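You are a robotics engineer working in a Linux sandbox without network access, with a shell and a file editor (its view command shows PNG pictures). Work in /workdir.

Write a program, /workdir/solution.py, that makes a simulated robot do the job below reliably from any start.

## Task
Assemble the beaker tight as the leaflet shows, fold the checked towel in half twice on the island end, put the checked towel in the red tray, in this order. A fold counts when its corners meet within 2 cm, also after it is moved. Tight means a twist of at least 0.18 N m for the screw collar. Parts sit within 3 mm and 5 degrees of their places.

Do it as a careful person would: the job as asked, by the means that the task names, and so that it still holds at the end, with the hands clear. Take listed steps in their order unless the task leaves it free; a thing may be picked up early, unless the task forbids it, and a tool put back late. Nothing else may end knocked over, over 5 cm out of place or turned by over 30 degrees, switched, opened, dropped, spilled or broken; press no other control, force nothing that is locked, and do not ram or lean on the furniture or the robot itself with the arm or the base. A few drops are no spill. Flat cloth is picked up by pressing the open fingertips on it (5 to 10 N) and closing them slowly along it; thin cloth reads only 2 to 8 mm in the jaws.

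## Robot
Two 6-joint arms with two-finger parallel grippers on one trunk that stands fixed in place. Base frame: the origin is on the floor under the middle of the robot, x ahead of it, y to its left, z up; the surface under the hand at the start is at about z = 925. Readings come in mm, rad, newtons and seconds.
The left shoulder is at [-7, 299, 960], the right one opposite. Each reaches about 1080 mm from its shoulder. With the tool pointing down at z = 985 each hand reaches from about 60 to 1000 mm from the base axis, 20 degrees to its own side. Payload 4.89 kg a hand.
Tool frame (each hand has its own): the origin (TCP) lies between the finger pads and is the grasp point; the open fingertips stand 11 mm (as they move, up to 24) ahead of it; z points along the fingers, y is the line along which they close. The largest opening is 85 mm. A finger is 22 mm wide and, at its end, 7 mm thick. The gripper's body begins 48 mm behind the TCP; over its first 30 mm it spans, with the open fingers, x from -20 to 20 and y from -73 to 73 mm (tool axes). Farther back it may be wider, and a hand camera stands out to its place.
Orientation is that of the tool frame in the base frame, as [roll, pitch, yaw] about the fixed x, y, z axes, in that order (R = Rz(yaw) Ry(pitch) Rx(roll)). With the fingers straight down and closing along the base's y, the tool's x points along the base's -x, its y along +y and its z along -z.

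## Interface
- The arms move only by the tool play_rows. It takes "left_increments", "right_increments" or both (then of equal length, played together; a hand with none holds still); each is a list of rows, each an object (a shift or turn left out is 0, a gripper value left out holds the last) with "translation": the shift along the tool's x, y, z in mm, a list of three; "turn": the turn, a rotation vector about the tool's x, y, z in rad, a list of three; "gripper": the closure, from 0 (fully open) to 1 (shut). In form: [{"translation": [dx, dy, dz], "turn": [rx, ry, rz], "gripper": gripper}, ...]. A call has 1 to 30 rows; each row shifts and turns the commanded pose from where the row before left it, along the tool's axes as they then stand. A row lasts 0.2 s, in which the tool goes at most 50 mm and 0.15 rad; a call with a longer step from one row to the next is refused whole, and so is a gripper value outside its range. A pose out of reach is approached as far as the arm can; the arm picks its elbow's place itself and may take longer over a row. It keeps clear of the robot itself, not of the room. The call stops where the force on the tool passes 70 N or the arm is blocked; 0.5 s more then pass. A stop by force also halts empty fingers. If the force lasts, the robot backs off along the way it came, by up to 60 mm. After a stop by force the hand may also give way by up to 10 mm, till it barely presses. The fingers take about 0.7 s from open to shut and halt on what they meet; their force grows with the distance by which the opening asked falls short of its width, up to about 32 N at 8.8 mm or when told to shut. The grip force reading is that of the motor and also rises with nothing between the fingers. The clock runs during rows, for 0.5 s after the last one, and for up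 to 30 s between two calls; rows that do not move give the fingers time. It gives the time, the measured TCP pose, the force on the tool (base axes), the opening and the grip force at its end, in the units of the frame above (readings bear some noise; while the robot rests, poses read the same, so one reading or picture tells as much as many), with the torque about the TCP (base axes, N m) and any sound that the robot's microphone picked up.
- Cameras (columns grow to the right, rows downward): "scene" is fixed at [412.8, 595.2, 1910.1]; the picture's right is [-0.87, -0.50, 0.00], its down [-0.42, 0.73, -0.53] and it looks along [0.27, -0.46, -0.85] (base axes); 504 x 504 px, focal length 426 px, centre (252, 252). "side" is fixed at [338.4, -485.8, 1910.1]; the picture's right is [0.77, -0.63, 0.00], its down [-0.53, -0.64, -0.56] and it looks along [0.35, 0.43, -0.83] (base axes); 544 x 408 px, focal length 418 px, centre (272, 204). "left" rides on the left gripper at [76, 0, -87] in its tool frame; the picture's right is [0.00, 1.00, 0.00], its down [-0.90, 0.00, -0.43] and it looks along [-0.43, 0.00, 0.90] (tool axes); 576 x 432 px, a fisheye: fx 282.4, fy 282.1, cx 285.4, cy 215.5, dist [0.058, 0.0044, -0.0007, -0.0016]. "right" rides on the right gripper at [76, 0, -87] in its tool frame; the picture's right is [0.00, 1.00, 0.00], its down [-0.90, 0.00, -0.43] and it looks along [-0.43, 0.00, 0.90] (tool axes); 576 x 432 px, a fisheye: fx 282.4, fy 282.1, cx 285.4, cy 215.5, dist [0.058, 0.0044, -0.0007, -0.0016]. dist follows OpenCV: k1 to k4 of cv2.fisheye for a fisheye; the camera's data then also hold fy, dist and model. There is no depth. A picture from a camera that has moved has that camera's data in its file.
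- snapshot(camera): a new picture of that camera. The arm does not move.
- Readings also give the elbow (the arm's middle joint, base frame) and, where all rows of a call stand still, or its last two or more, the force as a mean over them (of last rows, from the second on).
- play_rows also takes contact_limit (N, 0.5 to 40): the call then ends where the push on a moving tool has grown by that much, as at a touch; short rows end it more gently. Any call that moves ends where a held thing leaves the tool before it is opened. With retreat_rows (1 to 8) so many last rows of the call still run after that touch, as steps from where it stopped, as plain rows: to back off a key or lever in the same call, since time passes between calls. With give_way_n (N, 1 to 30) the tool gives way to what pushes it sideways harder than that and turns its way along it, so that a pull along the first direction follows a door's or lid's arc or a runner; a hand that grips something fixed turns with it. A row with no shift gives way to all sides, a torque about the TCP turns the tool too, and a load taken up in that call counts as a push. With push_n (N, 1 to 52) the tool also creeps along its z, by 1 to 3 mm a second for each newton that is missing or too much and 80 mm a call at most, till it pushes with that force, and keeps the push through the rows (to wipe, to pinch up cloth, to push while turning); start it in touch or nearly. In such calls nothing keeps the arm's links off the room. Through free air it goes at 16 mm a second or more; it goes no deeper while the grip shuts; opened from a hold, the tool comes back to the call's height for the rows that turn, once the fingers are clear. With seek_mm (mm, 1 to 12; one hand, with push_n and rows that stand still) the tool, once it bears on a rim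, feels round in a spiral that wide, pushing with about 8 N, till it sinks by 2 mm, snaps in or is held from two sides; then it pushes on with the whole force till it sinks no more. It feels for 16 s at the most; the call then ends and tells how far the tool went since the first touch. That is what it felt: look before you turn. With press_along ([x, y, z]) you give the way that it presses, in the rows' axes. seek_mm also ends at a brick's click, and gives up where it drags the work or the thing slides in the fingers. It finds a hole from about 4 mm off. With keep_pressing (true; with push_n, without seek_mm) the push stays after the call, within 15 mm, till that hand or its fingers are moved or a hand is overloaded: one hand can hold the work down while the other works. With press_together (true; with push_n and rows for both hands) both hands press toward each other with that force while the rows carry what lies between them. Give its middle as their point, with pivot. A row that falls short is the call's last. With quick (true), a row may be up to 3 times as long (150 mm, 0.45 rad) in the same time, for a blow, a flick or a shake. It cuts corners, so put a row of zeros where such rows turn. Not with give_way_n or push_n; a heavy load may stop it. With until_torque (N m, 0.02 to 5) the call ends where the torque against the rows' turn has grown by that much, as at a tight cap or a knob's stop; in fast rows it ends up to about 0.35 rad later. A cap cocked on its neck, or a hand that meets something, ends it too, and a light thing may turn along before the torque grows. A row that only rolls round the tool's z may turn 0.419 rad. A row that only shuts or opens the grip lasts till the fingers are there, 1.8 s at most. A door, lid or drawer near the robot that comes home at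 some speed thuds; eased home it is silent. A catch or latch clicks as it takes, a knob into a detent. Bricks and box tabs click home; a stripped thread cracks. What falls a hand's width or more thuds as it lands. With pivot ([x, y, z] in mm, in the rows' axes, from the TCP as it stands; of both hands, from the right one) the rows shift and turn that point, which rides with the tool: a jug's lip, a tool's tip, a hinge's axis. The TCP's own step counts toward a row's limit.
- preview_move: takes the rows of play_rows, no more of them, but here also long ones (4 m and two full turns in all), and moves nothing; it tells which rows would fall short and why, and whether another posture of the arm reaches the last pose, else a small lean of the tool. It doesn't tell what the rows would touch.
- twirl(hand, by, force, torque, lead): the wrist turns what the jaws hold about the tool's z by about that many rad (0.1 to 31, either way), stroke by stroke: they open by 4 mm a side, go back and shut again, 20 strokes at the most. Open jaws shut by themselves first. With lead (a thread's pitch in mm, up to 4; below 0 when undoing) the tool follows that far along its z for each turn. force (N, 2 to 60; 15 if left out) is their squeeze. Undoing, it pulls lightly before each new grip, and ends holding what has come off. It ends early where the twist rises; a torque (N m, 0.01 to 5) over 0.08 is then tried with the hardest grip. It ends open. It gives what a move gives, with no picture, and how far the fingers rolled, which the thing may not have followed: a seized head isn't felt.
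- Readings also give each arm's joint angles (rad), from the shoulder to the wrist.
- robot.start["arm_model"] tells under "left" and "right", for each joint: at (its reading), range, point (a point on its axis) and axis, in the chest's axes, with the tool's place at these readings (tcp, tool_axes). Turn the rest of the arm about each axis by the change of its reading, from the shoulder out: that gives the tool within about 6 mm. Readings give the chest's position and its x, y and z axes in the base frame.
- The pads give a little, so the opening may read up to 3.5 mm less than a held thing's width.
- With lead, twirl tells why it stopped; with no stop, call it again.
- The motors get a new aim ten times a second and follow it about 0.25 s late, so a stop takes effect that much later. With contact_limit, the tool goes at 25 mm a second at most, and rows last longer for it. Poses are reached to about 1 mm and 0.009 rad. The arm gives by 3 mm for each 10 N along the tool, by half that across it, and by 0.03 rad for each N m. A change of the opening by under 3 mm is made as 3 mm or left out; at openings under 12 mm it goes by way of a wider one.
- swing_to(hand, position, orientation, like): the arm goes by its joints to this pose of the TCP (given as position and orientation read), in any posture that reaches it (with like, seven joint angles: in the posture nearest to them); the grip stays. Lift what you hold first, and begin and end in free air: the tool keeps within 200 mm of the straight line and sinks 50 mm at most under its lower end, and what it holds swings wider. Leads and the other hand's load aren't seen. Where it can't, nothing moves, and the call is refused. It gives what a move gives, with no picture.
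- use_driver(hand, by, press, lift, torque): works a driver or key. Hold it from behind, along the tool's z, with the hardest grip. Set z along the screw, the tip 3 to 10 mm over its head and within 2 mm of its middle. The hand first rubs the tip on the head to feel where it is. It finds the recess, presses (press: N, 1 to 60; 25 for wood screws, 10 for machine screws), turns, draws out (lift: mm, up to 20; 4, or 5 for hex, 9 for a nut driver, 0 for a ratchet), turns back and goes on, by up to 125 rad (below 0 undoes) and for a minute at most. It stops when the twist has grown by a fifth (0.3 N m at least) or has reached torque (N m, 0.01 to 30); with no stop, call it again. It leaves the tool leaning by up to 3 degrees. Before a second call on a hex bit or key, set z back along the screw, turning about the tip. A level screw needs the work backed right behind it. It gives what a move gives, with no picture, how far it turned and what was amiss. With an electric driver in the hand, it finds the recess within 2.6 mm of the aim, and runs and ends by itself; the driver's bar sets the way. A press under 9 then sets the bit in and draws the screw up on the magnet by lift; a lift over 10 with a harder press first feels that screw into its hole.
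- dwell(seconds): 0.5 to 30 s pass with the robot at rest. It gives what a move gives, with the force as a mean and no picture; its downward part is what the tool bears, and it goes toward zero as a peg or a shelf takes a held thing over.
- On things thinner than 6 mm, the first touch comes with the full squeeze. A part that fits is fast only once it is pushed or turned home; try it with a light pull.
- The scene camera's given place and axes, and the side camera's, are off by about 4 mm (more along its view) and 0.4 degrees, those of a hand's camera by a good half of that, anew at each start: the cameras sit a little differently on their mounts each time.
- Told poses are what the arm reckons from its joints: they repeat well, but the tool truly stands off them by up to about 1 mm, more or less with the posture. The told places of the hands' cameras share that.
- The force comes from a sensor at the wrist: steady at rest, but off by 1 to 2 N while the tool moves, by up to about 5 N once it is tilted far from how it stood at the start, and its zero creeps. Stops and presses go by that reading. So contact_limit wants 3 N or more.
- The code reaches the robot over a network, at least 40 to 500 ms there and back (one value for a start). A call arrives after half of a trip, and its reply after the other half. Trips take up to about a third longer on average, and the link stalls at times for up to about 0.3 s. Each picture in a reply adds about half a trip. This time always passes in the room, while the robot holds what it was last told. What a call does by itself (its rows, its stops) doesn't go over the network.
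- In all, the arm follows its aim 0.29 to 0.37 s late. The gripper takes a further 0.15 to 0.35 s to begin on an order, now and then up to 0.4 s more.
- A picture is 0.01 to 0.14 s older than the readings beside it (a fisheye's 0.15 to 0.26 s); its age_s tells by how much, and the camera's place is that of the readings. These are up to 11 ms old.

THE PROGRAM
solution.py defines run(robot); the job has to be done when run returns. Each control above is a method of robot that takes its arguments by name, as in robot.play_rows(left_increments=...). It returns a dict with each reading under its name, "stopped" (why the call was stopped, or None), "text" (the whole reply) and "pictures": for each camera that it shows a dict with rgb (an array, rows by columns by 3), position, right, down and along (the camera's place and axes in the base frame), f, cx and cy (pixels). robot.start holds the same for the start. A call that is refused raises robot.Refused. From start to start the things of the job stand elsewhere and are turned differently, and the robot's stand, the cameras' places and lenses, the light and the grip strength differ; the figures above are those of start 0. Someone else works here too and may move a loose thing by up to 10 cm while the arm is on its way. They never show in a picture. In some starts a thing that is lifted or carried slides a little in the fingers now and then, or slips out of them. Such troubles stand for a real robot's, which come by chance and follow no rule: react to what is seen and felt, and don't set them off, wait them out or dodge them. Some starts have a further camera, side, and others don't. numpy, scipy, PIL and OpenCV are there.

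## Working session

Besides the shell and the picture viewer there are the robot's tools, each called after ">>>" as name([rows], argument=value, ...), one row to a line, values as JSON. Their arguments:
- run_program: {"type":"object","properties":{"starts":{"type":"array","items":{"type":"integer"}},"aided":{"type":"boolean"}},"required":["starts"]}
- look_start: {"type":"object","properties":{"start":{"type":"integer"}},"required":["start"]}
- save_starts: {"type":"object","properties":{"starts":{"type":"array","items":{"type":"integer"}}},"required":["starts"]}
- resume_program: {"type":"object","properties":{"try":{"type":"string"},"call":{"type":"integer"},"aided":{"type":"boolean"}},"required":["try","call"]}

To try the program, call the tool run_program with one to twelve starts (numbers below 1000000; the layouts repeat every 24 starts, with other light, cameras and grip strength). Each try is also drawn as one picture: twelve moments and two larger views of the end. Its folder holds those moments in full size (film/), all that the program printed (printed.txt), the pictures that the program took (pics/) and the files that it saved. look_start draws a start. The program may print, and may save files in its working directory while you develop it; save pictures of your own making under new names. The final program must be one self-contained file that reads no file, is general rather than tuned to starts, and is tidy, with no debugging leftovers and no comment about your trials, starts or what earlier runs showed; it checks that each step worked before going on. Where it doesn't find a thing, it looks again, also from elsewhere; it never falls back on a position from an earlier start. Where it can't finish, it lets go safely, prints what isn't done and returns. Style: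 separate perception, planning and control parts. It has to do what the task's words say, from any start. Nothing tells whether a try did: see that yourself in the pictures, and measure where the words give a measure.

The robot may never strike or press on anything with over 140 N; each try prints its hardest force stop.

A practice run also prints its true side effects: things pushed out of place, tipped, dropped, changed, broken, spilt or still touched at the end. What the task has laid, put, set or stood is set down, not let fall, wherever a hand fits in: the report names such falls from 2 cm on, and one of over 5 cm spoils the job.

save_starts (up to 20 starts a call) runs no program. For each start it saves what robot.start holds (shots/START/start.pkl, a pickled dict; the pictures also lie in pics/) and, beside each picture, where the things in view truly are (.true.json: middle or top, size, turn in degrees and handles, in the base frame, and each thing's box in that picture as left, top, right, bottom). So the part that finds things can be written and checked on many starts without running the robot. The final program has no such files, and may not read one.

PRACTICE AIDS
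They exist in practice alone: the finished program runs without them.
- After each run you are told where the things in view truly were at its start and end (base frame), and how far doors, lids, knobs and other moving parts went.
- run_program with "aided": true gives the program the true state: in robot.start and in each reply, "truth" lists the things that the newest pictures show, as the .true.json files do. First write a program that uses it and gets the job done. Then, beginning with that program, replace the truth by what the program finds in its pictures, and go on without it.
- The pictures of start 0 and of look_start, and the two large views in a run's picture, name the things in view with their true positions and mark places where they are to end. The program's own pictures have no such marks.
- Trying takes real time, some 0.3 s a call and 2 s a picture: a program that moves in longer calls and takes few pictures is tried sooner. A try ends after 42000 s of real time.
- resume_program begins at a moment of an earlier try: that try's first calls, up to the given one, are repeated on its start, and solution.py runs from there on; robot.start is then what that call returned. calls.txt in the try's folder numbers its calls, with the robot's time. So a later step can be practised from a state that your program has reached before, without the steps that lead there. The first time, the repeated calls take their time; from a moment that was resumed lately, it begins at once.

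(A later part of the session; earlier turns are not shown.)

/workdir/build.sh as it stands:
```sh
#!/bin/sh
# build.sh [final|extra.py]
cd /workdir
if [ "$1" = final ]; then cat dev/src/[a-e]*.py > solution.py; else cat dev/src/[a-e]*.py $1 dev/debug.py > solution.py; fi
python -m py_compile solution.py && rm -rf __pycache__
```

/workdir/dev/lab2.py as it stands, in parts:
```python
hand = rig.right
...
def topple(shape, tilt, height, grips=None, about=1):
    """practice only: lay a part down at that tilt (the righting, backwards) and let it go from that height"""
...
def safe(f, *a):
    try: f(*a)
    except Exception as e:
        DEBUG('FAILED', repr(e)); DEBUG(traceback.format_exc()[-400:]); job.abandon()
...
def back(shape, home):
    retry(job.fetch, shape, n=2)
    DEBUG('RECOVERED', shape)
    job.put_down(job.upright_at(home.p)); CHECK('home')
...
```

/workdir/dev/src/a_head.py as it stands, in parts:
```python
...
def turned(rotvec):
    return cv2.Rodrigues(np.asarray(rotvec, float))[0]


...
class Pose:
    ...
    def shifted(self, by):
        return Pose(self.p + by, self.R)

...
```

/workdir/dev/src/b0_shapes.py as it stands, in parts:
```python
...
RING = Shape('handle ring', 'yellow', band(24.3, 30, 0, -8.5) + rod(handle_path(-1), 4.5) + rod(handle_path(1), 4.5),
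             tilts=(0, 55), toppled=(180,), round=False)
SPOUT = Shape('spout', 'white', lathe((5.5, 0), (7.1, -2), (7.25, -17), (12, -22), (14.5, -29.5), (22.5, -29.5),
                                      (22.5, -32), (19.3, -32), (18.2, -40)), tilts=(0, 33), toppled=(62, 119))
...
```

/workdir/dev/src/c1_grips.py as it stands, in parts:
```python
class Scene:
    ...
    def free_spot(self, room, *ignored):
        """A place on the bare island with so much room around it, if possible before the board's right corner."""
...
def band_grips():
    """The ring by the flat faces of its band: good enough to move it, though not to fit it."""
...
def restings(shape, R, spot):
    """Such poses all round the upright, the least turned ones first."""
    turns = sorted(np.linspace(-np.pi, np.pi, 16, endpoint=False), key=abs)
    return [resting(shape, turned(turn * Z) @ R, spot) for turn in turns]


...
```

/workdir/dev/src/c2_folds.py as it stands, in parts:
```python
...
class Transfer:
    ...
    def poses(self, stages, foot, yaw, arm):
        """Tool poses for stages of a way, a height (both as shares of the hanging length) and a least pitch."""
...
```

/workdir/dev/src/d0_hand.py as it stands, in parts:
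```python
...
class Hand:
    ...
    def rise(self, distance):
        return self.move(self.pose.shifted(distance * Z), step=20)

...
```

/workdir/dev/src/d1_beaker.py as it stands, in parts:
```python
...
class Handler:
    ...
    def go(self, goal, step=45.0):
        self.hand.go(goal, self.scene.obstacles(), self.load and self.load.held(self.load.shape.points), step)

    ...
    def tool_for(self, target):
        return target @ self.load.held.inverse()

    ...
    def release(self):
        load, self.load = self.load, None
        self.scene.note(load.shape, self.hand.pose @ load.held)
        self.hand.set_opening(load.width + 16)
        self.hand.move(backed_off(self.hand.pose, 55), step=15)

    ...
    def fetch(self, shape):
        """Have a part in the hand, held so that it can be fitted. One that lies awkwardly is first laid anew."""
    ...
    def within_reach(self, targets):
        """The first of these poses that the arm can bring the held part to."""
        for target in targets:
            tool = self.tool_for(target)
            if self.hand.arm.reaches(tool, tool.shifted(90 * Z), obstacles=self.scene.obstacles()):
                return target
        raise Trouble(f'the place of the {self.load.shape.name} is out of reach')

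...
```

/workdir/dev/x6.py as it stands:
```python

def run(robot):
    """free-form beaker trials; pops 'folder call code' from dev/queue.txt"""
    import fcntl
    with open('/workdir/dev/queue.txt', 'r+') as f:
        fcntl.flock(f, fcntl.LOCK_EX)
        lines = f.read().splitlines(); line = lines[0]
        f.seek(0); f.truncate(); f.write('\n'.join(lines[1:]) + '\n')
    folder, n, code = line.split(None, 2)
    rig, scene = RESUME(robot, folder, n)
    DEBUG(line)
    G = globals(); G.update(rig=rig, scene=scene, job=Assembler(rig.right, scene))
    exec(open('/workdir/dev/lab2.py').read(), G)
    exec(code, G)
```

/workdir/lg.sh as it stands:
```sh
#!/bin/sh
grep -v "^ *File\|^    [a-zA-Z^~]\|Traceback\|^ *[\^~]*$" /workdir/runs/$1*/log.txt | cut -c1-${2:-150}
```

```bash
cd /workdir; ./lg.sh 062 150 | grep -v -E "follow|released|support"
```

```text
  45   75.6 061_start6 45 safe(trial, SPOUT, 100, 25); safe(trial, COLLAR, 88, 25, list(round_grips(COLLAR))); safe(ring_trial)
  53   90.3   search spout [ 725.3 -323.9  975.5] tilt 0 0.81 0.81 err [ 0.3 -0.9 -1.5] truetilt 0
  66  113.7   held spout 0.24 moved [-0.2 -0.2 -0.3] [ 0.   0.3 -0. ] err [ 0.2 -0.6  0.2] truetilt 0
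  66  113.7 take spout opening 14.80 lean 28.93 Fz -0.30
  72  130.7 == CHECK toppled spout
  80  148.0   search spout [ 441.9 -418.5  963.4] tilt 0 0.83 0.83 err [-0.1 -0.5 -1.6] truetilt 0
  87  164.3   search spout [ 442.1 -418.1  962.8] tilt 0 0.84 0.84 err [ 0.1 -0.1 -2.2] truetilt 0
 100  183.2   held spout 0.55 moved [-0.  -0.3  0.5] [ 0.  -0.3 -0. ] err [ 0.   0.  -2.3] truetilt 0
 100  183.2 take spout opening 14.80 lean 0.15 Fz -0.80
 100  183.2 RECOVERED spout
 103  189.4   held spout 0.50 moved [ 0.  -0.4  0.4] [ 0.   0.3 -0. ] err [ 0.5  0.  -2. ] truetilt 0
 107  195.1   lowered 1.06
 109  198.3 put down [ 725.  -324.3  974.4] tilt 0
 109  198.3 == CHECK home
 116  210.8   search screw collar [ 575.4 -512.8  957. ] tilt 0 0.64 0.64 err [ 0.4  0.2 -1.8] truetilt 0
 129  229.9   held screw collar 0.75 moved [ 0.3  0.7 -0.4] [ 0.  -0.2 -0. ] err [ 0.2  0.6 -0.5] truetilt 0
 129  229.9 take screw collar opening 56.30 lean 25.67 Fz 0.90
 135  246.0 == CHECK toppled screw collar
 142  256.3   search screw collar [ 403.2 -315.   924.8] tilt 179 0.48 0.48 err [-0.7  0.  -0.4] truetilt 180
 149  271.4   search screw collar [ 404.1 -314.9  924.2] tilt 175 0.65 0.64 err [-0.5 -0.6 -1.1] truetilt 180
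 162  293.9   held screw collar 0.66 moved [0.  0.1 0.1] [ 0.   0.1 -0. ] err [-0.6  0.1 -0.2] truetilt 180
 162  293.9 take screw collar opening 58.00 lean 44.02 Fz -1.30
 166  307.5   held screw collar 0.66 moved [ 0.3  0.2 -0.1] [ 0.   0.3 -0. ] err [-0.5 -0.3 -0.2] truetilt 67
 170  313.2   lowered -0.47
 172  316.2 put down [ 434.1 -367.5  960. ] tilt 66
 179  330.2   search screw collar [ 474.9 -388.3  945.1] tilt 0 0.64 0.64 err [ 0.9 -0.3 -1.6] truetilt 0
 186  345.0   search screw collar [ 474.5 -388.2  944.8] tilt 0 0.69 0.69 err [ 0.5 -0.2 -1.9] truetilt 0
 192  355.0 TROUBLE in take the fingers have missed the screw collar
 192  355.0   retry: the fingers have missed the screw collar
 199  368.6   search screw collar [ 474.8 -444.2  945.8] tilt 0 0.70 0.70 err [-0.2 -0.2 -0.9] truetilt 0
 206  384.8   search screw collar [ 475.2 -444.   944.9] tilt 0 0.65 0.65 err [ 0.2  0.  -1.8] truetilt 0
 219  403.1   held screw collar 0.65 moved [ 0.  -0.5  0.2] [ 0.  -0.6  0. ] err [ 0.2 -0.4 -0.9] truetilt 0
 219  403.1 take screw collar opening 57.10 lean 0.12 Fz -1.70
 219  403.1 RECOVERED screw collar
 222  409.2   held screw collar 0.61 moved [ 0.  -0.5  0.1] [ 0.  -0.8 -0. ] err [-0.1 -0.  -1.9] truetilt 0
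 226  414.7   lowered -0.21
 228  417.8 put down [ 574.1 -513.5  957.5] tilt 0
 228  417.8 == CHECK home
 235  428.7   search handle ring [ 861.3 -329.5  982. ] tilt 7 0.74 0.74 err [ 0.5 -0.1 -2.8] truetilt 6
 248  450.3   held handle ring 0.65 moved [-0.1 -0.2  0. ] [ 0.8  0.9 -0.1] err [-0.2  0.3 -2.1] truetilt 6
 248  450.3 take handle ring opening 8.70 lean 6.42 Fz -0.50
 248  450.3 FAILED Trouble('the place of the handle ring is out of reach')
 251  464.4   lowered 3.55
 253  467.7 end; real s 330.87
```

```bash
cd /workdir && cat >> dev/lab2.py <<'EOF'
def ring_trial():
    home = scene.poses[RING]
    job.fetch(RING)
    spot = scene.free_spot(130)
    t = job.within_reach(t.shifted(15 * Z) for t in restings(RING, turned(0.6 * X), spot))
    job.go(job.tool_for(t), 25); job.release(); hand.rise(60)
    topple(RING, 140, 8, list(band_grips()), 0)
    back(RING, home)
EOF
cat > dev/queue.txt <<'EOF'
061_start6 45 safe(ring_trial); safe(trial, SPOUT, 100, 10); safe(trial, SPOUT, 100, 17)
EOF
./build.sh dev/x6.py
```

```text
(no output)
```

>>> resume_program(try="061_start6", call=45, aided=true)

```text
start 6: the program ran to its end; ended at 605 s after 266 calls; force stops 0; side effects: none; picture: runs/063_start6/film.png
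truly, at the start (base frame, mm): beaker cup middle [556.0, -352.0, 990.0], turned 47.0 degrees; handle ring middle [859.0, -332.0, 958.0], turned 60.0 degrees; spout middle [725.0, -323.0, 957.0], turned -177.0 degrees; screw collar middle [575.0, -513.0, 948.0], turned -137.0 degrees; spout cover middle [739.0, -499.0, 959.0], turned -88.0 degrees; checked towel middle [700.0, -87.0, 926.0], its own corners [[551.0, 118.0, 926.0], [550.0, -294.0, 926.0], [850.0, -294.0, 926.0], [848.0, 117.0, 926.0]], 100% lying open; island end top [640.0, -212.0, 925.0], turned -90.0 degrees; tray top [694.0, 249.0, 929.0], turned -97.0 degrees; drying board middle [708.0, -422.0, 957.0], turned -90.0 degrees; orange t-shirt middle [661.0, -689.0, 955.0], its own corners (two of the hem, then the upper outer ends) [[629.0, -700.0, 934.0], [655.0, -707.0, 926.0], [719.0, -775.0, 926.0], [634.0, -589.0, 927.0]], the middle of its top edge [705.0, -672.0, 927.0], 21% lying open
truly, at the end (base frame, mm): beaker cup middle [426.0, -539.0, 978.0], turned 47.0 degrees; handle ring middle [861.0, -312.0, 945.0], turned -11.0 degrees; spout middle [725.0, -323.0, 957.0], turned -158.0 degrees; screw collar middle [575.0, -513.0, 948.0], turned -137.0 degrees; spout cover middle [739.0, -499.0, 959.0], turned -88.0 degrees; checked towel middle [700.0, -87.0, 926.0], its own corners [[551.0, 118.0, 926.0], [550.0, -294.0, 926.0], [850.0, -294.0, 926.0], [848.0, 117.0, 926.0]], 100% lying open; island end top [640.0, -212.0, 925.0], turned -90.0 degrees; tray top [694.0, 249.0, 929.0], turned -97.0 degrees; drying board middle [708.0, -422.0, 957.0], turned -90.0 degrees; orange t-shirt middle [661.0, -689.0, 955.0], its own corners (two of the hem, then the upper outer ends) [[629.0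, -700.0, 934.0], [655.0, -707.0, 926.0], [719.0, -775.0, 926.0], [634.0, -589.0, 927.0]], the middle of its top edge [705.0, -672.0, 927.0], 21% lying open; red tray middle [694.0, 249.0, 942.0], turned -97.0 degrees; bamboo plant middle [1164.0, -281.0, 1199.0], turned 90.0 degrees
truly, parts that move: cordless lamp button slides from 0 (shut) to 3 (open) mm: -0 at the start, -0 to -0 on the way, -0 at the end
```

```bash
cd /workdir && ./lg.sh 063 150 | grep -v -E "follow|released|support"
```

```text
  45   75.6 061_start6 45 safe(ring_trial); safe(trial, SPOUT, 100, 10); safe(trial, SPOUT, 100, 17)
  53   90.9   search handle ring [ 861.2 -329.4  982.5] tilt 7 0.71 0.71 err [ 0.2 -0.  -2.3] truetilt 6
  66  112.1   held handle ring 0.65 moved [0.1 0.1 0.3] [0.4 1.  0.3] err [ 0.6  0.4 -1.6] truetilt 6
  66  112.1 take handle ring opening 8.70 lean 6.82 Fz -0.90
  78  141.0   search handle ring [ 436.9 -383.3  953.1] tilt 58 0.78 0.78 err [ 0.5  0.5 -2.2] truetilt 58
  91  162.0   held handle ring 0.77 moved [ 0.2  0.4 -0.3] [-0.2 -1.  -0.1] err [ 0.7  0.5 -1.6] truetilt 59
  91  162.0 take handle ring opening 8.70 lean 31.32 Fz 0.40
  97  178.9 == CHECK toppled handle ring
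 104  192.3   search handle ring [ 412.8 -397.   925.3] tilt 180 0.65 0.65 err [-33.4 -34.   -7.7] truetilt 59
 110  206.8   search handle ring [ 412.6 -397.   925.1] tilt 179 0.64 0.64 err [-33.2 -33.5  -7.9] truetilt 59
 117  225.8 TROUBLE in take the fingers have missed the handle ring
 117  225.8   retry: the fingers have missed the handle ring
 125  244.2   search handle ring [ 414.  -453.3  923.9] tilt 180 0.68 0.68 err [-0.2 -0.2 -0.1] truetilt 180
 131  257.1   search handle ring [ 413.5 -452.8  923.8] tilt 180 0.69 0.69 err [-0.6  0.2 -0.2] truetilt 180
 145  287.3   held handle ring 0.65 moved [ 0.9 -0.   1.6] [-0.5 -0.2  0.1] err [ 1.6 -0.2  0.2] truetilt 179
 145  287.3 take handle ring opening 8.70 lean 45.61 Fz -0.30
 150  303.2   held handle ring 0.81 moved [ 0.3  0.1 -0.2] [-0.2  0.3  0.1] err [ 1.  -0.6 -1.7] truetilt 71
 154  308.9   lowered -1.74
 156  312.0 put down [ 429.5 -394.4  956.1] tilt 71
 163  326.4   search handle ring [ 432.8 -387.5  954.2] tilt 58 0.73 0.73 err [ 1.1  0.5 -1. ] truetilt 58
 177  353.8   held handle ring 0.28 moved [-0.8 -0.1  0.8] [ 0.5 -0.2  0.2] err [ 2.2  1.1 -1.3] truetilt 58
 177  353.8 take handle ring opening 8.70 lean 58.82 Fz -1.00
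 177  353.8 RECOVERED handle ring
 181  363.3   held handle ring 0.41 moved [ 0.2 -0.3 -0.4] [-0.5 -0.3  0. ] err [ 1.1 -0.3 -2.4] truetilt 0
 185  368.9   lowered 7.90
 187  371.9 put down [ 861.8 -330.2  980.8] tilt 0
 187  371.9 == CHECK home
 195  386.6   search spout [ 725.8 -323.7  974.4] tilt 0 0.72 0.72 err [ 0.8 -0.7 -2.6] truetilt 0
 208  407.7   held spout 0.58 moved [-1.2 -0.1 -2.2] [ 0.   0.1 -0. ] err [1.8 1.6 1.3] truetilt 1
 208  407.7 take spout opening 14.50 lean 29.11 Fz -0.50
 214  425.4 == CHECK toppled spout
 222  442.7   search spout [ 391.2 -351.   963.5] tilt 0 0.76 0.76 err [-0.8  0.  -1.5] truetilt 0
 229  458.6   search spout [ 392.1 -351.4  963.2] tilt 0 0.84 0.84 err [ 0.1 -0.4 -1.8] truetilt 0
 242  477.2   held spout 0.54 moved [ 0.  -0.  -0.7] [-0.   0.1 -0. ] err [ 0.7 -0.4 -0.5] truetilt 0
 242  477.2 take spout opening 14.80 lean 0.21 Fz -0.40
 242  477.2 RECOVERED spout
 245  483.1   held spout 0.54 moved [ 0.  -0.1 -0.6] [0.  0.3 0. ] err [ 0.2  0.1 -0.9] truetilt 0
 249  488.8   lowered 0.92
 251  491.9 put down [ 725.  -324.3  974.4] tilt 0
 251  491.9 == CHECK home
 258  503.2   search spout [ 725.2 -324.5  974.6] tilt 0 0.78 0.78 err [ 0.2 -0.5 -2.4] truetilt 0
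 271  526.3   held spout 0.28 moved [-0.5  0.1 -0.8] [-0. -0.  0.] err [-0.3 -0.4 -0.1] truetilt 0
 271  526.3 take spout opening 14.50 lean 28.82 Fz -0.10
 277  543.4 == CHECK toppled spout
 285  560.5   search spout [ 427.7 -417.9  963.9] tilt 0 0.90 0.90 err [-0.3  0.1 -1.1] truetilt 0
 291  573.1   search spout [ 427.9 -418.1  963.6] tilt 0 0.87 0.87 err [-0.1 -0.1 -1.4] truetilt 0
 302  589.8   held spout 0.53 moved [ 0.   0.4 -0. ] [-0.   0.8  0. ] err [ 0.1 -0.6 -0.6] truetilt 0
 302  589.8 take spout opening 14.80 lean 0.56 Fz -1.30
 302  589.8 RECOVERED spout
 305  596.3   held spout 0.53 moved [0.  0.4 0.3] [-0.   0.5 -0. ] err [-0.3 -0.6 -1.7] truetilt 0
 309  601.9   lowered 0.68
 311  605.0 put down [ 724.9 -323.9  975.3] tilt 0
 311  605.0 == CHECK home
 311  605.0 end; real s 521.87
```

```bash
cd /workdir
./build.sh
```

```text
(no output)
```

>>> run_program(starts=[9,11,25,26,27,29,31,34,36,37], aided=true)

```text
start 9: the program ran to its end; ended at 809 s after 403 calls; force stops 0; side effects: none; picture: runs/064_start9/film.png
truly, at the start (base frame, mm): beaker cup middle [603.0, -184.0, 990.0], turned 162.0 degrees; handle ring middle [796.0, -356.0, 949.0], turned 12.0 degrees; spout middle [603.0, -383.0, 957.0], turned -59.0 degrees; screw collar middle [596.0, -299.0, 948.0], turned -18.0 degrees; spout cover middle [807.0, -214.0, 959.0], turned -42.0 degrees; checked towel middle [696.0, 77.0, 926.0], its own corners [[550.0, 284.0, 926.0], [543.0, -128.0, 926.0], [843.0, -132.0, 926.0], [847.0, 279.0, 926.0]], 100% lying open; island end top [640.0, -62.0, 925.0], turned -90.0 degrees; tray top [675.0, 408.0, 929.0], turned -96.0 degrees
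truly, at the end (base frame, mm): beaker cup middle [412.0, -394.0, 978.0], turned 160.0 degrees; handle ring middle [412.0, -394.0, 993.0], turned 177.0 degrees; spout middle [412.0, -394.0, 1044.0], turned -65.0 degrees; screw collar middle [412.0, -394.0, 1030.0], turned 137.0 degrees; spout cover middle [412.0, -394.0, 1056.0], turned -65.0 degrees; checked towel middle [661.0, 406.0, 933.0], its own corners [[588.0, 491.0, 938.0], [585.0, 491.0, 941.0], [584.0, 490.0, 945.0], [586.0, 489.0, 938.0]], 26% lying open; island end top [640.0, -62.0, 925.0], turned -90.0 degrees; tray top [675.0, 408.0, 929.0], turned -96.0 degrees; red tray middle [675.0, 408.0, 942.0], turned -96.0 degrees; orange t-shirt middle [661.0, -539.0, 955.0], its own corners (two of the hem, then the upper outer ends) [[629.0, -550.0, 934.0], [655.0, -557.0, 926.0], [719.0, -625.0, 926.0], [634.0, -439.0, 927.0]], the middle of its top edge [705.0, -522.0, 927.0], 21% lying open; beaker leaflet middle [960.0, 278.0, 1058.0], turned -88.0 degrees; drying board middle [679.0, -277.0, 957.0], turned -91.0 degrees
truly, parts that move: island top drawer slides from 0 (shut) to 428 (open) mm: 0 at the start, 0 to 0 on the way, 0 at the end; island second drawer slides from 0 (shut) to 428 (open) mm: 0 at the start, 0 to 0 on the way, 0 at the end

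start 11: the program ran to its end; ended at 875 s after 458 calls; force stops 0; side effects: none; picture: runs/064_start11/film.png
truly, at the start (base frame, mm): beaker cup middle [709.0, -280.0, 990.0], turned -162.0 degrees; handle ring middle [875.0, -290.0, 964.0], turned 109.0 degrees; spout middle [801.0, -417.0, 957.0], turned -172.0 degrees; screw collar middle [609.0, -366.0, 948.0], turned -18.0 degrees; spout cover middle [612.0, -276.0, 959.0], turned -163.0 degrees; checked towel middle [716.0, 29.0, 926.0], its own corners [[569.0, 235.0, 926.0], [564.0, -176.0, 926.0], [863.0, -180.0, 926.0], [867.0, 232.0, 926.0]], 99% lying open; island end top [690.0, -113.0, 925.0], turned -90.0 degrees; tray top [682.0, 350.0, 929.0], turned -86.0 degrees
truly, at the end (base frame, mm): beaker cup middle [472.0, -464.0, 978.0], turned -166.0 degrees; handle ring middle [473.0, -463.0, 993.0], turned -5.0 degrees; spout middle [472.0, -463.0, 1044.0], turned 176.0 degrees; screw collar middle [472.0, -464.0, 1030.0], turned 124.0 degrees; spout cover middle [472.0, -464.0, 1056.0], turned -167.0 degrees; checked towel middle [666.0, 347.0, 932.0], its own corners [[577.0, 419.0, 932.0], [573.0, 419.0, 934.0], [576.0, 417.0, 936.0], [581.0, 423.0, 931.0]], 26% lying open; island end top [690.0, -113.0, 925.0], turned -90.0 degrees; tray top [681.0, 352.0, 929.0], turned -86.0 degrees; red tray middle [681.0, 352.0, 942.0], turned -86.0 degrees; orange t-shirt middle [711.0, -589.0, 955.0], its own corners (two of the hem, then the upper outer ends) [[679.0, -600.0, 934.0], [705.0, -607.0, 926.0], [769.0, -675.0, 926.0], [684.0, -489.0, 927.0]], the middle of its top edge [755.0, -572.0, 927.0], 21% lying open

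start 25: the program ran to its end; ended at 865 s after 383 calls; force stops 0; side effects: none; picture: runs/064_start25/film.png
truly, at the start (base frame, mm): beaker cup middle [633.0, -244.0, 990.0], turned -81.0 degrees; handle ring middle [885.0, -337.0, 970.0], turned -91.0 degrees; spout middle [777.0, -244.0, 957.0], turned -126.0 degrees; screw collar middle [641.0, -393.0, 948.0], turned 57.0 degrees; spout cover middle [766.0, -412.0, 959.0], turned -13.0 degrees; checked towel middle [726.0, 17.0, 926.0], its own corners [[574.0, 220.0, 926.0], [579.0, -192.0, 926.0], [879.0, -188.0, 926.0], [871.0, 224.0, 926.0]], 100% lying open; island end top [690.0, -113.0, 925.0], turned -90.0 degrees; tray top [693.0, 371.0, 929.0], turned -90.0 degrees
truly, at the end (base frame, mm): beaker cup middle [518.0, -456.0, 978.0], turned -77.0 degrees; handle ring middle [519.0, -457.0, 993.0], turned -176.0 degrees; spout middle [518.0, -457.0, 1044.0], turned -124.0 degrees; screw collar middle [518.0, -456.0, 1030.0], turned -108.0 degrees; spout cover middle [518.0, -456.0, 1056.0], turned -14.0 degrees; checked towel middle [684.0, 369.0, 933.0], its own corners [[601.0, 443.0, 942.0], [596.0, 447.0, 944.0], [599.0, 444.0, 950.0], [610.0, 434.0, 930.0]], 26% lying open; island end top [690.0, -113.0, 925.0], turned -90.0 degrees; tray top [693.0, 371.0, 929.0], turned -90.0 degrees; red tray middle [693.0, 371.0, 942.0], turned -90.0 degrees
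truly, parts that move: island top drawer slides from 0 (shut) to 428 (open) mm: 0 at the start, 0 to 0 on the way, 0 at the end; island second drawer slides from 0 (shut) to 428 (open) mm: 0 at the start, 0 to 0 on the way, 0 at the end
Not done: the towel is not folded twice and in the tray (the towel lies crumpled).

start 26: the program ran to its end; ended at 1001 s after 434 calls; force stops 0; side effects: none; picture: runs/064_start26/film.png
truly, at the start (base frame, mm): beaker cup middle [589.0, -241.0, 990.0], turned 102.0 degrees; handle ring middle [820.0, -274.0, 958.0], turned 19.0 degrees; spout middle [700.0, -142.0, 957.0], turned 26.0 degrees; screw collar middle [556.0, -338.0, 944.0], turned 118.0 degrees; spout cover middle [672.0, -257.0, 959.0], turned 10.0 degrees; checked towel middle [676.0, 121.0, 926.0], its own corners [[536.0, 332.0, 926.0], [517.0, -79.0, 926.0], [817.0, -92.0, 926.0], [833.0, 319.0, 926.0]], 100% lying open; island end top [640.0, -13.0, 925.0], turned -90.0 degrees; tray top [672.0, 436.0, 929.0], turned -93.0 degrees
truly, at the end (base frame, mm): beaker cup middle [422.0, -387.0, 978.0], turned 96.0 degrees; handle ring middle [422.0, -387.0, 993.0], turned 171.0 degrees; spout middle [422.0, -387.0, 1044.0], turned 16.0 degrees; screw collar middle [422.0, -387.0, 1030.0], turned 42.0 degrees; spout cover middle [422.0, -387.0, 1056.0], turned 11.0 degrees; checked towel middle [660.0, 441.0, 932.0], its own corners [[573.0, 515.0, 931.0], [571.0, 519.0, 933.0], [573.0, 518.0, 944.0], [576.0, 517.0, 930.0]], 26% lying open; island end top [640.0, -13.0, 925.0], turned -90.0 degrees; tray top [672.0, 436.0, 929.0], turned -93.0 degrees; red tray middle [672.0, 436.0, 942.0], turned -93.0 degrees; orange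 t-shirt middle [661.0, -489.0, 955.0], its own corners (two of the hem, then the upper outer ends) [[629.0, -500.0, 934.0], [655.0, -507.0, 926.0], [719.0, -575.0, 926.0], [634.0, -389.0, 927.0]], the middle of its top edge [705.0, -472.0, 927.0], 21% lying open; beaker leaflet middle [982.0, 344.0, 1058.0], turned -88.0 degrees
truly, parts that move: island top drawer slides from 0 (shut) to 428 (open) mm: 0 at the start, 0 to 0 on the way, 0 at the end; island second drawer slides from 0 (shut) to 428 (open) mm: 0 at the start, 0 to 0 on the way, 0 at the end

start 27: the program ran to its end; ended at 833 s after 435 calls; force stops 0; side effects: none; picture: runs/064_start27/film.png
truly, at the start (base frame, mm): beaker cup middle [692.0, -198.0, 990.0], turned -141.0 degrees; handle ring middle [934.0, -303.0, 958.0], turned -25.0 degrees; spout middle [805.0, -150.0, 957.0], turned 168.0 degrees; screw collar middle [685.0, -284.0, 948.0], turned -92.0 degrees; spout cover middle [763.0, -282.0, 959.0], turned 178.0 degrees; checked towel middle [821.0, 110.0, 926.0], its own corners [[669.0, 314.0, 926.0], [673.0, -98.0, 926.0], [973.0, -95.0, 926.0], [967.0, 317.0, 926.0]], 100% lying open; island end top [740.0, -12.0, 925.0], turned -90.0 degrees; tray top [805.0, 443.0, 929.0], turned -91.0 degrees
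truly, at the end (base frame, mm): beaker cup middle [525.0, -349.0, 978.0], turned -147.0 degrees; handle ring middle [525.0, -350.0, 993.0], turned -5.0 degrees; spout middle [525.0, -350.0, 1044.0], turned 164.0 degrees; screw collar middle [525.0, -349.0, 1030.0], turned 33.0 degrees; spout cover middle [525.0, -349.0, 1056.0], turned 178.0 degrees; checked towel middle [888.0, 444.0, 942.0], its own corners [[803.0, 515.0, 932.0], [804.0, 520.0, 933.0], [805.0, 520.0, 942.0], [808.0, 518.0, 932.0]], 25% lying open; island end top [740.0, -12.0, 925.0], turned -90.0 degrees; tray top [805.0, 443.0, 929.0], turned -91.0 degrees
truly, parts that move: island top drawer slides from 0 (shut) to 428 (open) mm: 0 at the start, 0 to 0 on the way, 0 at the end; island second drawer slides from 0 (shut) to 428 (open) mm: 0 at the start, 0 to 0 on the way, 0 at the end
Not done: the towel is not folded twice and in the tray (the towel lies crumpled).

start 29: the program ran to its end; ended at 863 s after 486 calls; force stops 0; side effects: du towel on the floor; picture: runs/064_start29/film.png
truly, at the start (base frame, mm): beaker cup middle [600.0, -352.0, 990.0], turned 93.0 degrees; handle ring middle [904.0, -478.0, 958.0], turned -176.0 degrees; spout middle [759.0, -401.0, 957.0], turned -134.0 degrees; screw collar middle [612.0, -454.0, 948.0], turned 146.0 degrees; spout cover middle [733.0, -537.0, 959.0], turned 4.0 degrees; checked towel middle [779.0, -86.0, 926.0], its own corners [[618.0, 111.0, 926.0], [641.0, -301.0, 926.0], [940.0, -284.0, 926.0], [916.0, 127.0, 926.0]], 100% lying open; island end top [690.0, -212.0, 925.0], turned -90.0 degrees; tray top [720.0, 247.0, 929.0], turned -91.0 degrees; drying board middle [750.0, -433.0, 957.0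], turned -90.0 degrees; orange t-shirt middle [711.0, -689.0, 955.0], its own corners (two of the hem, then the upper outer ends) [[679.0, -700.0, 934.0], [705.0, -707.0, 926.0], [769.0, -775.0, 926.0], [684.0, -589.0, 927.0]], the middle of its top edge [755.0, -672.0, 927.0], 21% lying open
truly, at the end (base frame, mm): beaker cup middle [492.0, -551.0, 978.0], turned 92.0 degrees; handle ring middle [491.0, -551.0, 993.0], turned 179.0 degrees; spout middle [492.0, -551.0, 1044.0], turned -137.0 degrees; screw collar middle [492.0, -551.0, 1030.0], turned -59.0 degrees; spout cover middle [492.0, -551.0, 1056.0], turned 4.0 degrees; checked towel middle [333.0, -31.0, 14.0], its own corners [[354.0, 66.0, 6.0], [299.0, 81.0, 1.0], [223.0, 85.0, 1.0], [384.0, 36.0, 14.0]], 26% lying open; island end top [690.0, -212.0, 925.0], turned -90.0 degrees; tray top [720.0, 247.0, 929.0], turned -91.0 degrees
truly, parts that move: island second drawer slides from 0 (shut) to 428 (open) mm: 0 at the start, 0 to 0 on the way, 0 at the end
Not done: the towel is not folded twice and in the tray (the towel or the tray is not to be seen).

start 31: the program ran to its end; ended at 767 s after 407 calls; force stops 0; side effects: none; picture: runs/064_start31/film.png
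truly, at the start (base frame, mm): beaker cup middle [653.0, -242.0, 990.0], turned 0.0 degrees; handle ring middle [911.0, -266.0, 949.0], turned -10.0 degrees; spout middle [780.0, -261.0, 957.0], turned -98.0 degrees; screw collar middle [640.0, -374.0, 948.0], turned -32.0 degrees; spout cover middle [765.0, -437.0, 959.0], turned -152.0 degrees; checked towel middle [800.0, 13.0, 926.0], its own corners [[651.0, 217.0, 926.0], [650.0, -194.0, 926.0], [950.0, -194.0, 926.0], [948.0, 217.0, 926.0]], 100% lying open; island end top [740.0, -113.0, 925.0], turned -90.0 degrees; tray top [695.0, 359.0, 929.0], turned -85.0 degrees; red tray middle [695.0, 359.0, 942.0], turned -85.0 degrees
truly, at the end (base frame, mm): beaker cup middle [517.0, -447.0, 978.0], turned 3.0 degrees; handle ring middle [516.0, -447.0, 993.0], turned 2.0 degrees; spout middle [517.0, -447.0, 1044.0], turned -99.0 degrees; screw collar middle [517.0, -447.0, 1030.0], turned 162.0 degrees; spout cover middle [517.0, -447.0, 1056.0], turned -151.0 degrees; checked towel middle [693.0, 362.0, 932.0], its own corners [[593.0, 421.0, 932.0], [594.0, 424.0, 933.0], [599.0, 422.0, 941.0], [595.0, 423.0, 930.0]], 27% lying open; island end top [740.0, -113.0, 925.0], turned -90.0 degrees; tray top [695.0, 359.0, 929.0], turned -85.0 degrees; red tray middle [695.0, 359.0, 942.0], turned -85.0 degrees
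truly, parts that move: island top drawer slides from 0 (shut) to 428 (open) mm: 0 at the start, 0 to 0 on the way, 0 at the end; island second drawer slides from 0 (shut) to 428 (open) mm: 0 at the start, 0 to 0 on the way, 0 at the end
Not done: the towel is not folded twice and in the tray (the towel lies crumpled).

start 34: the program ran to its end; ended at 1070 s after 541 calls; force stops 0; side effects: none; picture: runs/064_start34/film.png
truly, at the start (base frame, mm): beaker cup middle [734.0, -408.0, 990.0], turned 115.0 degrees; handle ring middle [908.0, -355.0, 958.0], turned -156.0 degrees; spout middle [750.0, -325.0, 957.0], turned -4.0 degrees; screw collar middle [612.0, -415.0, 948.0], turned 87.0 degrees; spout cover middle [582.0, -520.0, 955.0], turned -68.0 degrees; checked towel middle [750.0, -87.0, 926.0], its own corners [[601.0, 117.0, 926.0], [600.0, -294.0, 926.0], [900.0, -294.0, 926.0], [898.0, 117.0, 926.0]], 100% lying open; island end top [690.0, -212.0, 925.0], turned -90.0 degrees; tray top [623.0, 261.0, 929.0], turned -86.0 degrees; red tray middle [623.0, 261.0, 942.0], turned -86.0 degrees
truly, at the end (base frame, mm): beaker cup middle [466.0, -609.0, 978.0], turned 116.0 degrees; handle ring middle [466.0, -609.0, 993.0], turned -1.0 degrees; spout middle [466.0, -609.0, 1044.0], turned -5.0 degrees; screw collar middle [466.0, -609.0, 1032.0], turned -174.0 degrees; spout cover middle [582.0, -520.0, 955.0], turned -68.0 degrees; checked towel middle [613.0, 263.0, 932.0], its own corners [[519.0, 327.0, 932.0], [512.0, 327.0, 933.0], [516.0, 330.0, 936.0], [518.0, 327.0, 930.0]], 27% lying open; island end top [690.0, -212.0, 925.0], turned -90.0 degrees; tray top [623.0, 261.0, 929.0], turned -86.0 degrees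; red tray middle [623.0, 261.0, 942.0], turned -86.0 degrees
truly, parts that move: island top drawer slides from 0 (shut) to 428 (open) mm: 0 at the start, 0 to 0 on the way, 0 at the end; island second drawer slides from 0 (shut) to 428 (open) mm: 0 at the start, 0 to 0 on the way, 0 at the end
Not done: the beaker is not assembled (the fingers have missed the collar).

start 36: the program ran to its end; ended at 1254 s after 589 calls; force stops 0; side effects: none; picture: runs/064_start36/film.png
truly, at the start (base frame, mm): beaker cup middle [610.0, -238.0, 990.0], turned -64.0 degrees; handle ring middle [816.0, -221.0, 953.0], turned 48.0 degrees; spout middle [774.0, -411.0, 952.0], turned -62.0 degrees; screw collar middle [607.0, -341.0, 948.0], turned -59.0 degrees; spout cover middle [706.0, -308.0, 959.0], turned 176.0 degrees; checked towel middle [724.0, 72.0, 926.0], its own corners [[577.0, 278.0, 926.0], [572.0, -133.0, 926.0], [872.0, -136.0, 926.0], [874.0, 275.0, 926.0]], 100% lying open; island end top [640.0, -62.0, 925.0], turned -90.0 degrees; tray top [663.0, 391.0, 929.0], turned -90.0 degrees
truly, at the end (base frame, mm): beaker cup middle [447.0, -383.0, 978.0], turned -68.0 degrees; handle ring middle [447.0, -384.0, 993.0], turned -20.0 degrees; spout middle [447.0, -383.0, 1044.0], turned -74.0 degrees; screw collar middle [447.0, -383.0, 1030.0], turned 95.0 degrees; spout cover middle [447.0, -383.0, 1056.0], turned -174.0 degrees; checked towel middle [654.0, 408.0, 932.0], its own corners [[559.0, 479.0, 932.0], [562.0, 480.0, 933.0], [565.0, 477.0, 942.0], [564.0, 481.0, 930.0]], 26% lying open; island end top [640.0, -62.0, 925.0], turned -90.0 degrees; tray top [663.0, 404.0, 929.0], turned -90.0 degrees;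 red tray middle [663.0, 404.0, 942.0], turned -90.0 degrees; orange t-shirt middle [661.0, -539.0, 955.0], its own corners (two of the hem, then the upper outer ends) [[629.0, -550.0, 934.0], [655.0, -557.0, 926.0], [719.0, -625.0, 926.0], [634.0, -439.0, 927.0]], the middle of its top edge [705.0, -522.0, 927.0], 21% lying open
truly, parts that move: island top drawer slides from 0 (shut) to 428 (open) mm: 0 at the start, 0 to 0 on the way, 0 at the end; island second drawer slides from 0 (shut) to 428 (open) mm: 0 at the start, 0 to 0 on the way, 0 at the end
Not done: the towel is not folded twice and in the tray (the towel lies crumpled).

start 37: the program ran to its end; ended at 891 s after 451 calls; force stops 0; side effects: none; picture: runs/064_start37/film.png
truly, at the start (base frame, mm): beaker cup middle [678.0, -209.0, 990.0], turned -101.0 degrees; handle ring middle [876.0, -207.0, 958.0], turned 98.0 degrees; spout middle [810.0, -350.0, 957.0], turned -159.0 degrees; screw collar middle [615.0, -290.0, 948.0], turned 25.0 degrees; spout cover middle [728.0, -300.0, 959.0], turned 170.0 degrees; checked towel middle [750.0, 63.0, 926.0], its own corners [[601.0, 267.0, 926.0], [600.0, -144.0, 926.0], [900.0, -144.0, 926.0], [898.0, 267.0, 926.0]], 100% lying open; island end top [690.0, -62.0, 925.0], turned -90.0 degrees; tray top [690.0, 390.0, 929.0], turned -86.0 degrees; drying board middle [764.0, -288.0, 957.0], turned -101.0 degrees
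truly, at the end (base frame, mm): beaker cup middle [484.0, -375.0, 978.0], turned -105.0 degrees; handle ring middle [483.0, -376.0, 993.0], turned 175.0 degrees; spout middle [483.0, -375.0, 1044.0], turned -166.0 degrees; screw collar middle [484.0, -375.0, 1030.0], turned 178.0 degrees; spout cover middle [484.0, -375.0, 1056.0], turned 168.0 degrees; checked towel middle [676.0, 401.0, 936.0], its own corners [[594.0, 474.0, 932.0], [581.0, 471.0, 932.0], [598.0, 461.0, 938.0], [589.0, 471.0, 931.0]], 25% lying open; island end top [690.0, -62.0, 925.0], turned -90.0 degrees; tray top [688.0, 403.0, 929.0], turned -87.0 degrees; red tray middle [688.0, 403.0, 942.0], turned -87.0 degrees
truly, parts that move: island top drawer slides from 0 (shut) to 428 (open) mm: 0 at the start, 0 to 0 on the way, 0 at the end; island second drawer slides from 0 (shut) to 428 (open) mm: 0 at the start, 0 to 0 on the way, 0 at the end
Not done: the towel is not folded twice and in the tray (the towel lies crumpled).
```

```bash
cd /workdir
./lg.sh 064_start29 165 | awk '/CHECK close_cover/{f=1} f' | grep -v -E "balance|tray \[" | head -90
```

```text
 355  620.4 == CHECK close_cover 
 361  629.4 survey folds 0 [[644, -301], [933, -276], [915, 123], [619, 110]] size [293.4 405.9] fill 1.00 stray 0 whole True 2.00
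 361  629.4     true [916, 127, 926] [[-298, -16, 0], [-275, -428, 0], [24, -411, 0]] d03 298 d12 299 max 510 top 939.0
 361  629.4 == CHECK towel
 368  644.3   corner [ 643.6 -301.1] -> [ 642.  -301.3] err [ 1.  -0.3  1. ]
 370  645.4   corner [618.8 110.1] -> [617.2 108.9] err [-0.8 -2.1  1. ]
 377  657.6 pinch right 4.50 [ 680.2 -280.8    1.4] left 3.90 [657.4  94.3   1.3]
 378  659.3   carry 3.10 [ 673.4 -285.2   23.9] 2.50 [650.4  97.5  22.9]
 380  667.5   carry 3.10 [ 383.8 -303.1   21.4] 2.50 [360.6  78.7  21.6]
 381  671.6   carry 3.10 [ 510.1 -295.9  112.3] 2.50 [486.5  87.3 113.2]
 385  673.5   corner [ 637.7 -305.5] -> [ 646.1 -306.3] err [2.1 0.7 1. ]
 385  673.5   corner [612.2 113.7] -> [616.8 111.6] err [-2.2  1.6  1. ]
 386  678.2   carry 3.10 [ 611.3 -291.2    8. ] 2.50 [580.4  90.6   7.9]
 396  697.1 survey folds 1 [[502, -318], [648, -301], [616, 111], [468, 101]] size [147.4 416.5] fill 0.99 stray 0 whole True 2.00
 396  697.1     true [619, 109, 926] [[1, 2, 2], [31, -412, 7], [29, -414, 0]] d03 3 d12 8 max 417 top 933.0
 396  697.1 == CHECK towel
 402  708.1   corner [ 648.  -301.1] -> [ 655.3 -304.3] err [7.3 0.7 1. ]
 408  718.8 pinch right 6.70 [ 577.3 -269.     1.7]
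 409  720.7   carry 6.70 [ 576.  -273.9   35.7]
 410  723.0   carry 6.70 [ 582.1 -335.2   34.8]
 411  728.3   carry 6.70 [ 565.3 -150.9  164.7]
 413  729.2   corner [616.8  42.1] -> [620.4  51.2] err [0.4 3.2 1. ]
 414  735.4   carry 6.70 [556.2   8.4  12.3]
 424  752.7 survey folds 2 [[488, -163], [640, -154], [619, 54], [479, 44]] size [146.7 208.1] fill 0.98 stray 1 whole True 7.00
 424  752.7     true [620, 50, 926] [[1, 1, 1], [-2, 5, 2], [0, 3, 15]] d03 2 d12 13 max 15 top 942.0
 424  752.7 == CHECK towel
 429  763.9 edge 257.00
 433  775.3   towel 2 [[488, -168], [641, -157], [619, 56], [472, 45]] size [150.5 213.8] fill 0.99 stray 0 whole True
 441  792.4   !! stopped in row 3 (left hand): the held thing left the tool; the commanded pose is now the 
 441  793.5   slide [555.1 -55.8 935.5] [345.  -55.8 935.5]
 445  798.6   towel None None
 445  798.6 TROUBLE in bring_to_edge the towel does not come to the edge
 482  857.8   tray None err None
 482  857.8 TROUBLE in survey the towel or the tray is not to be seen
 486  863.4 end; real s 1247.77
```

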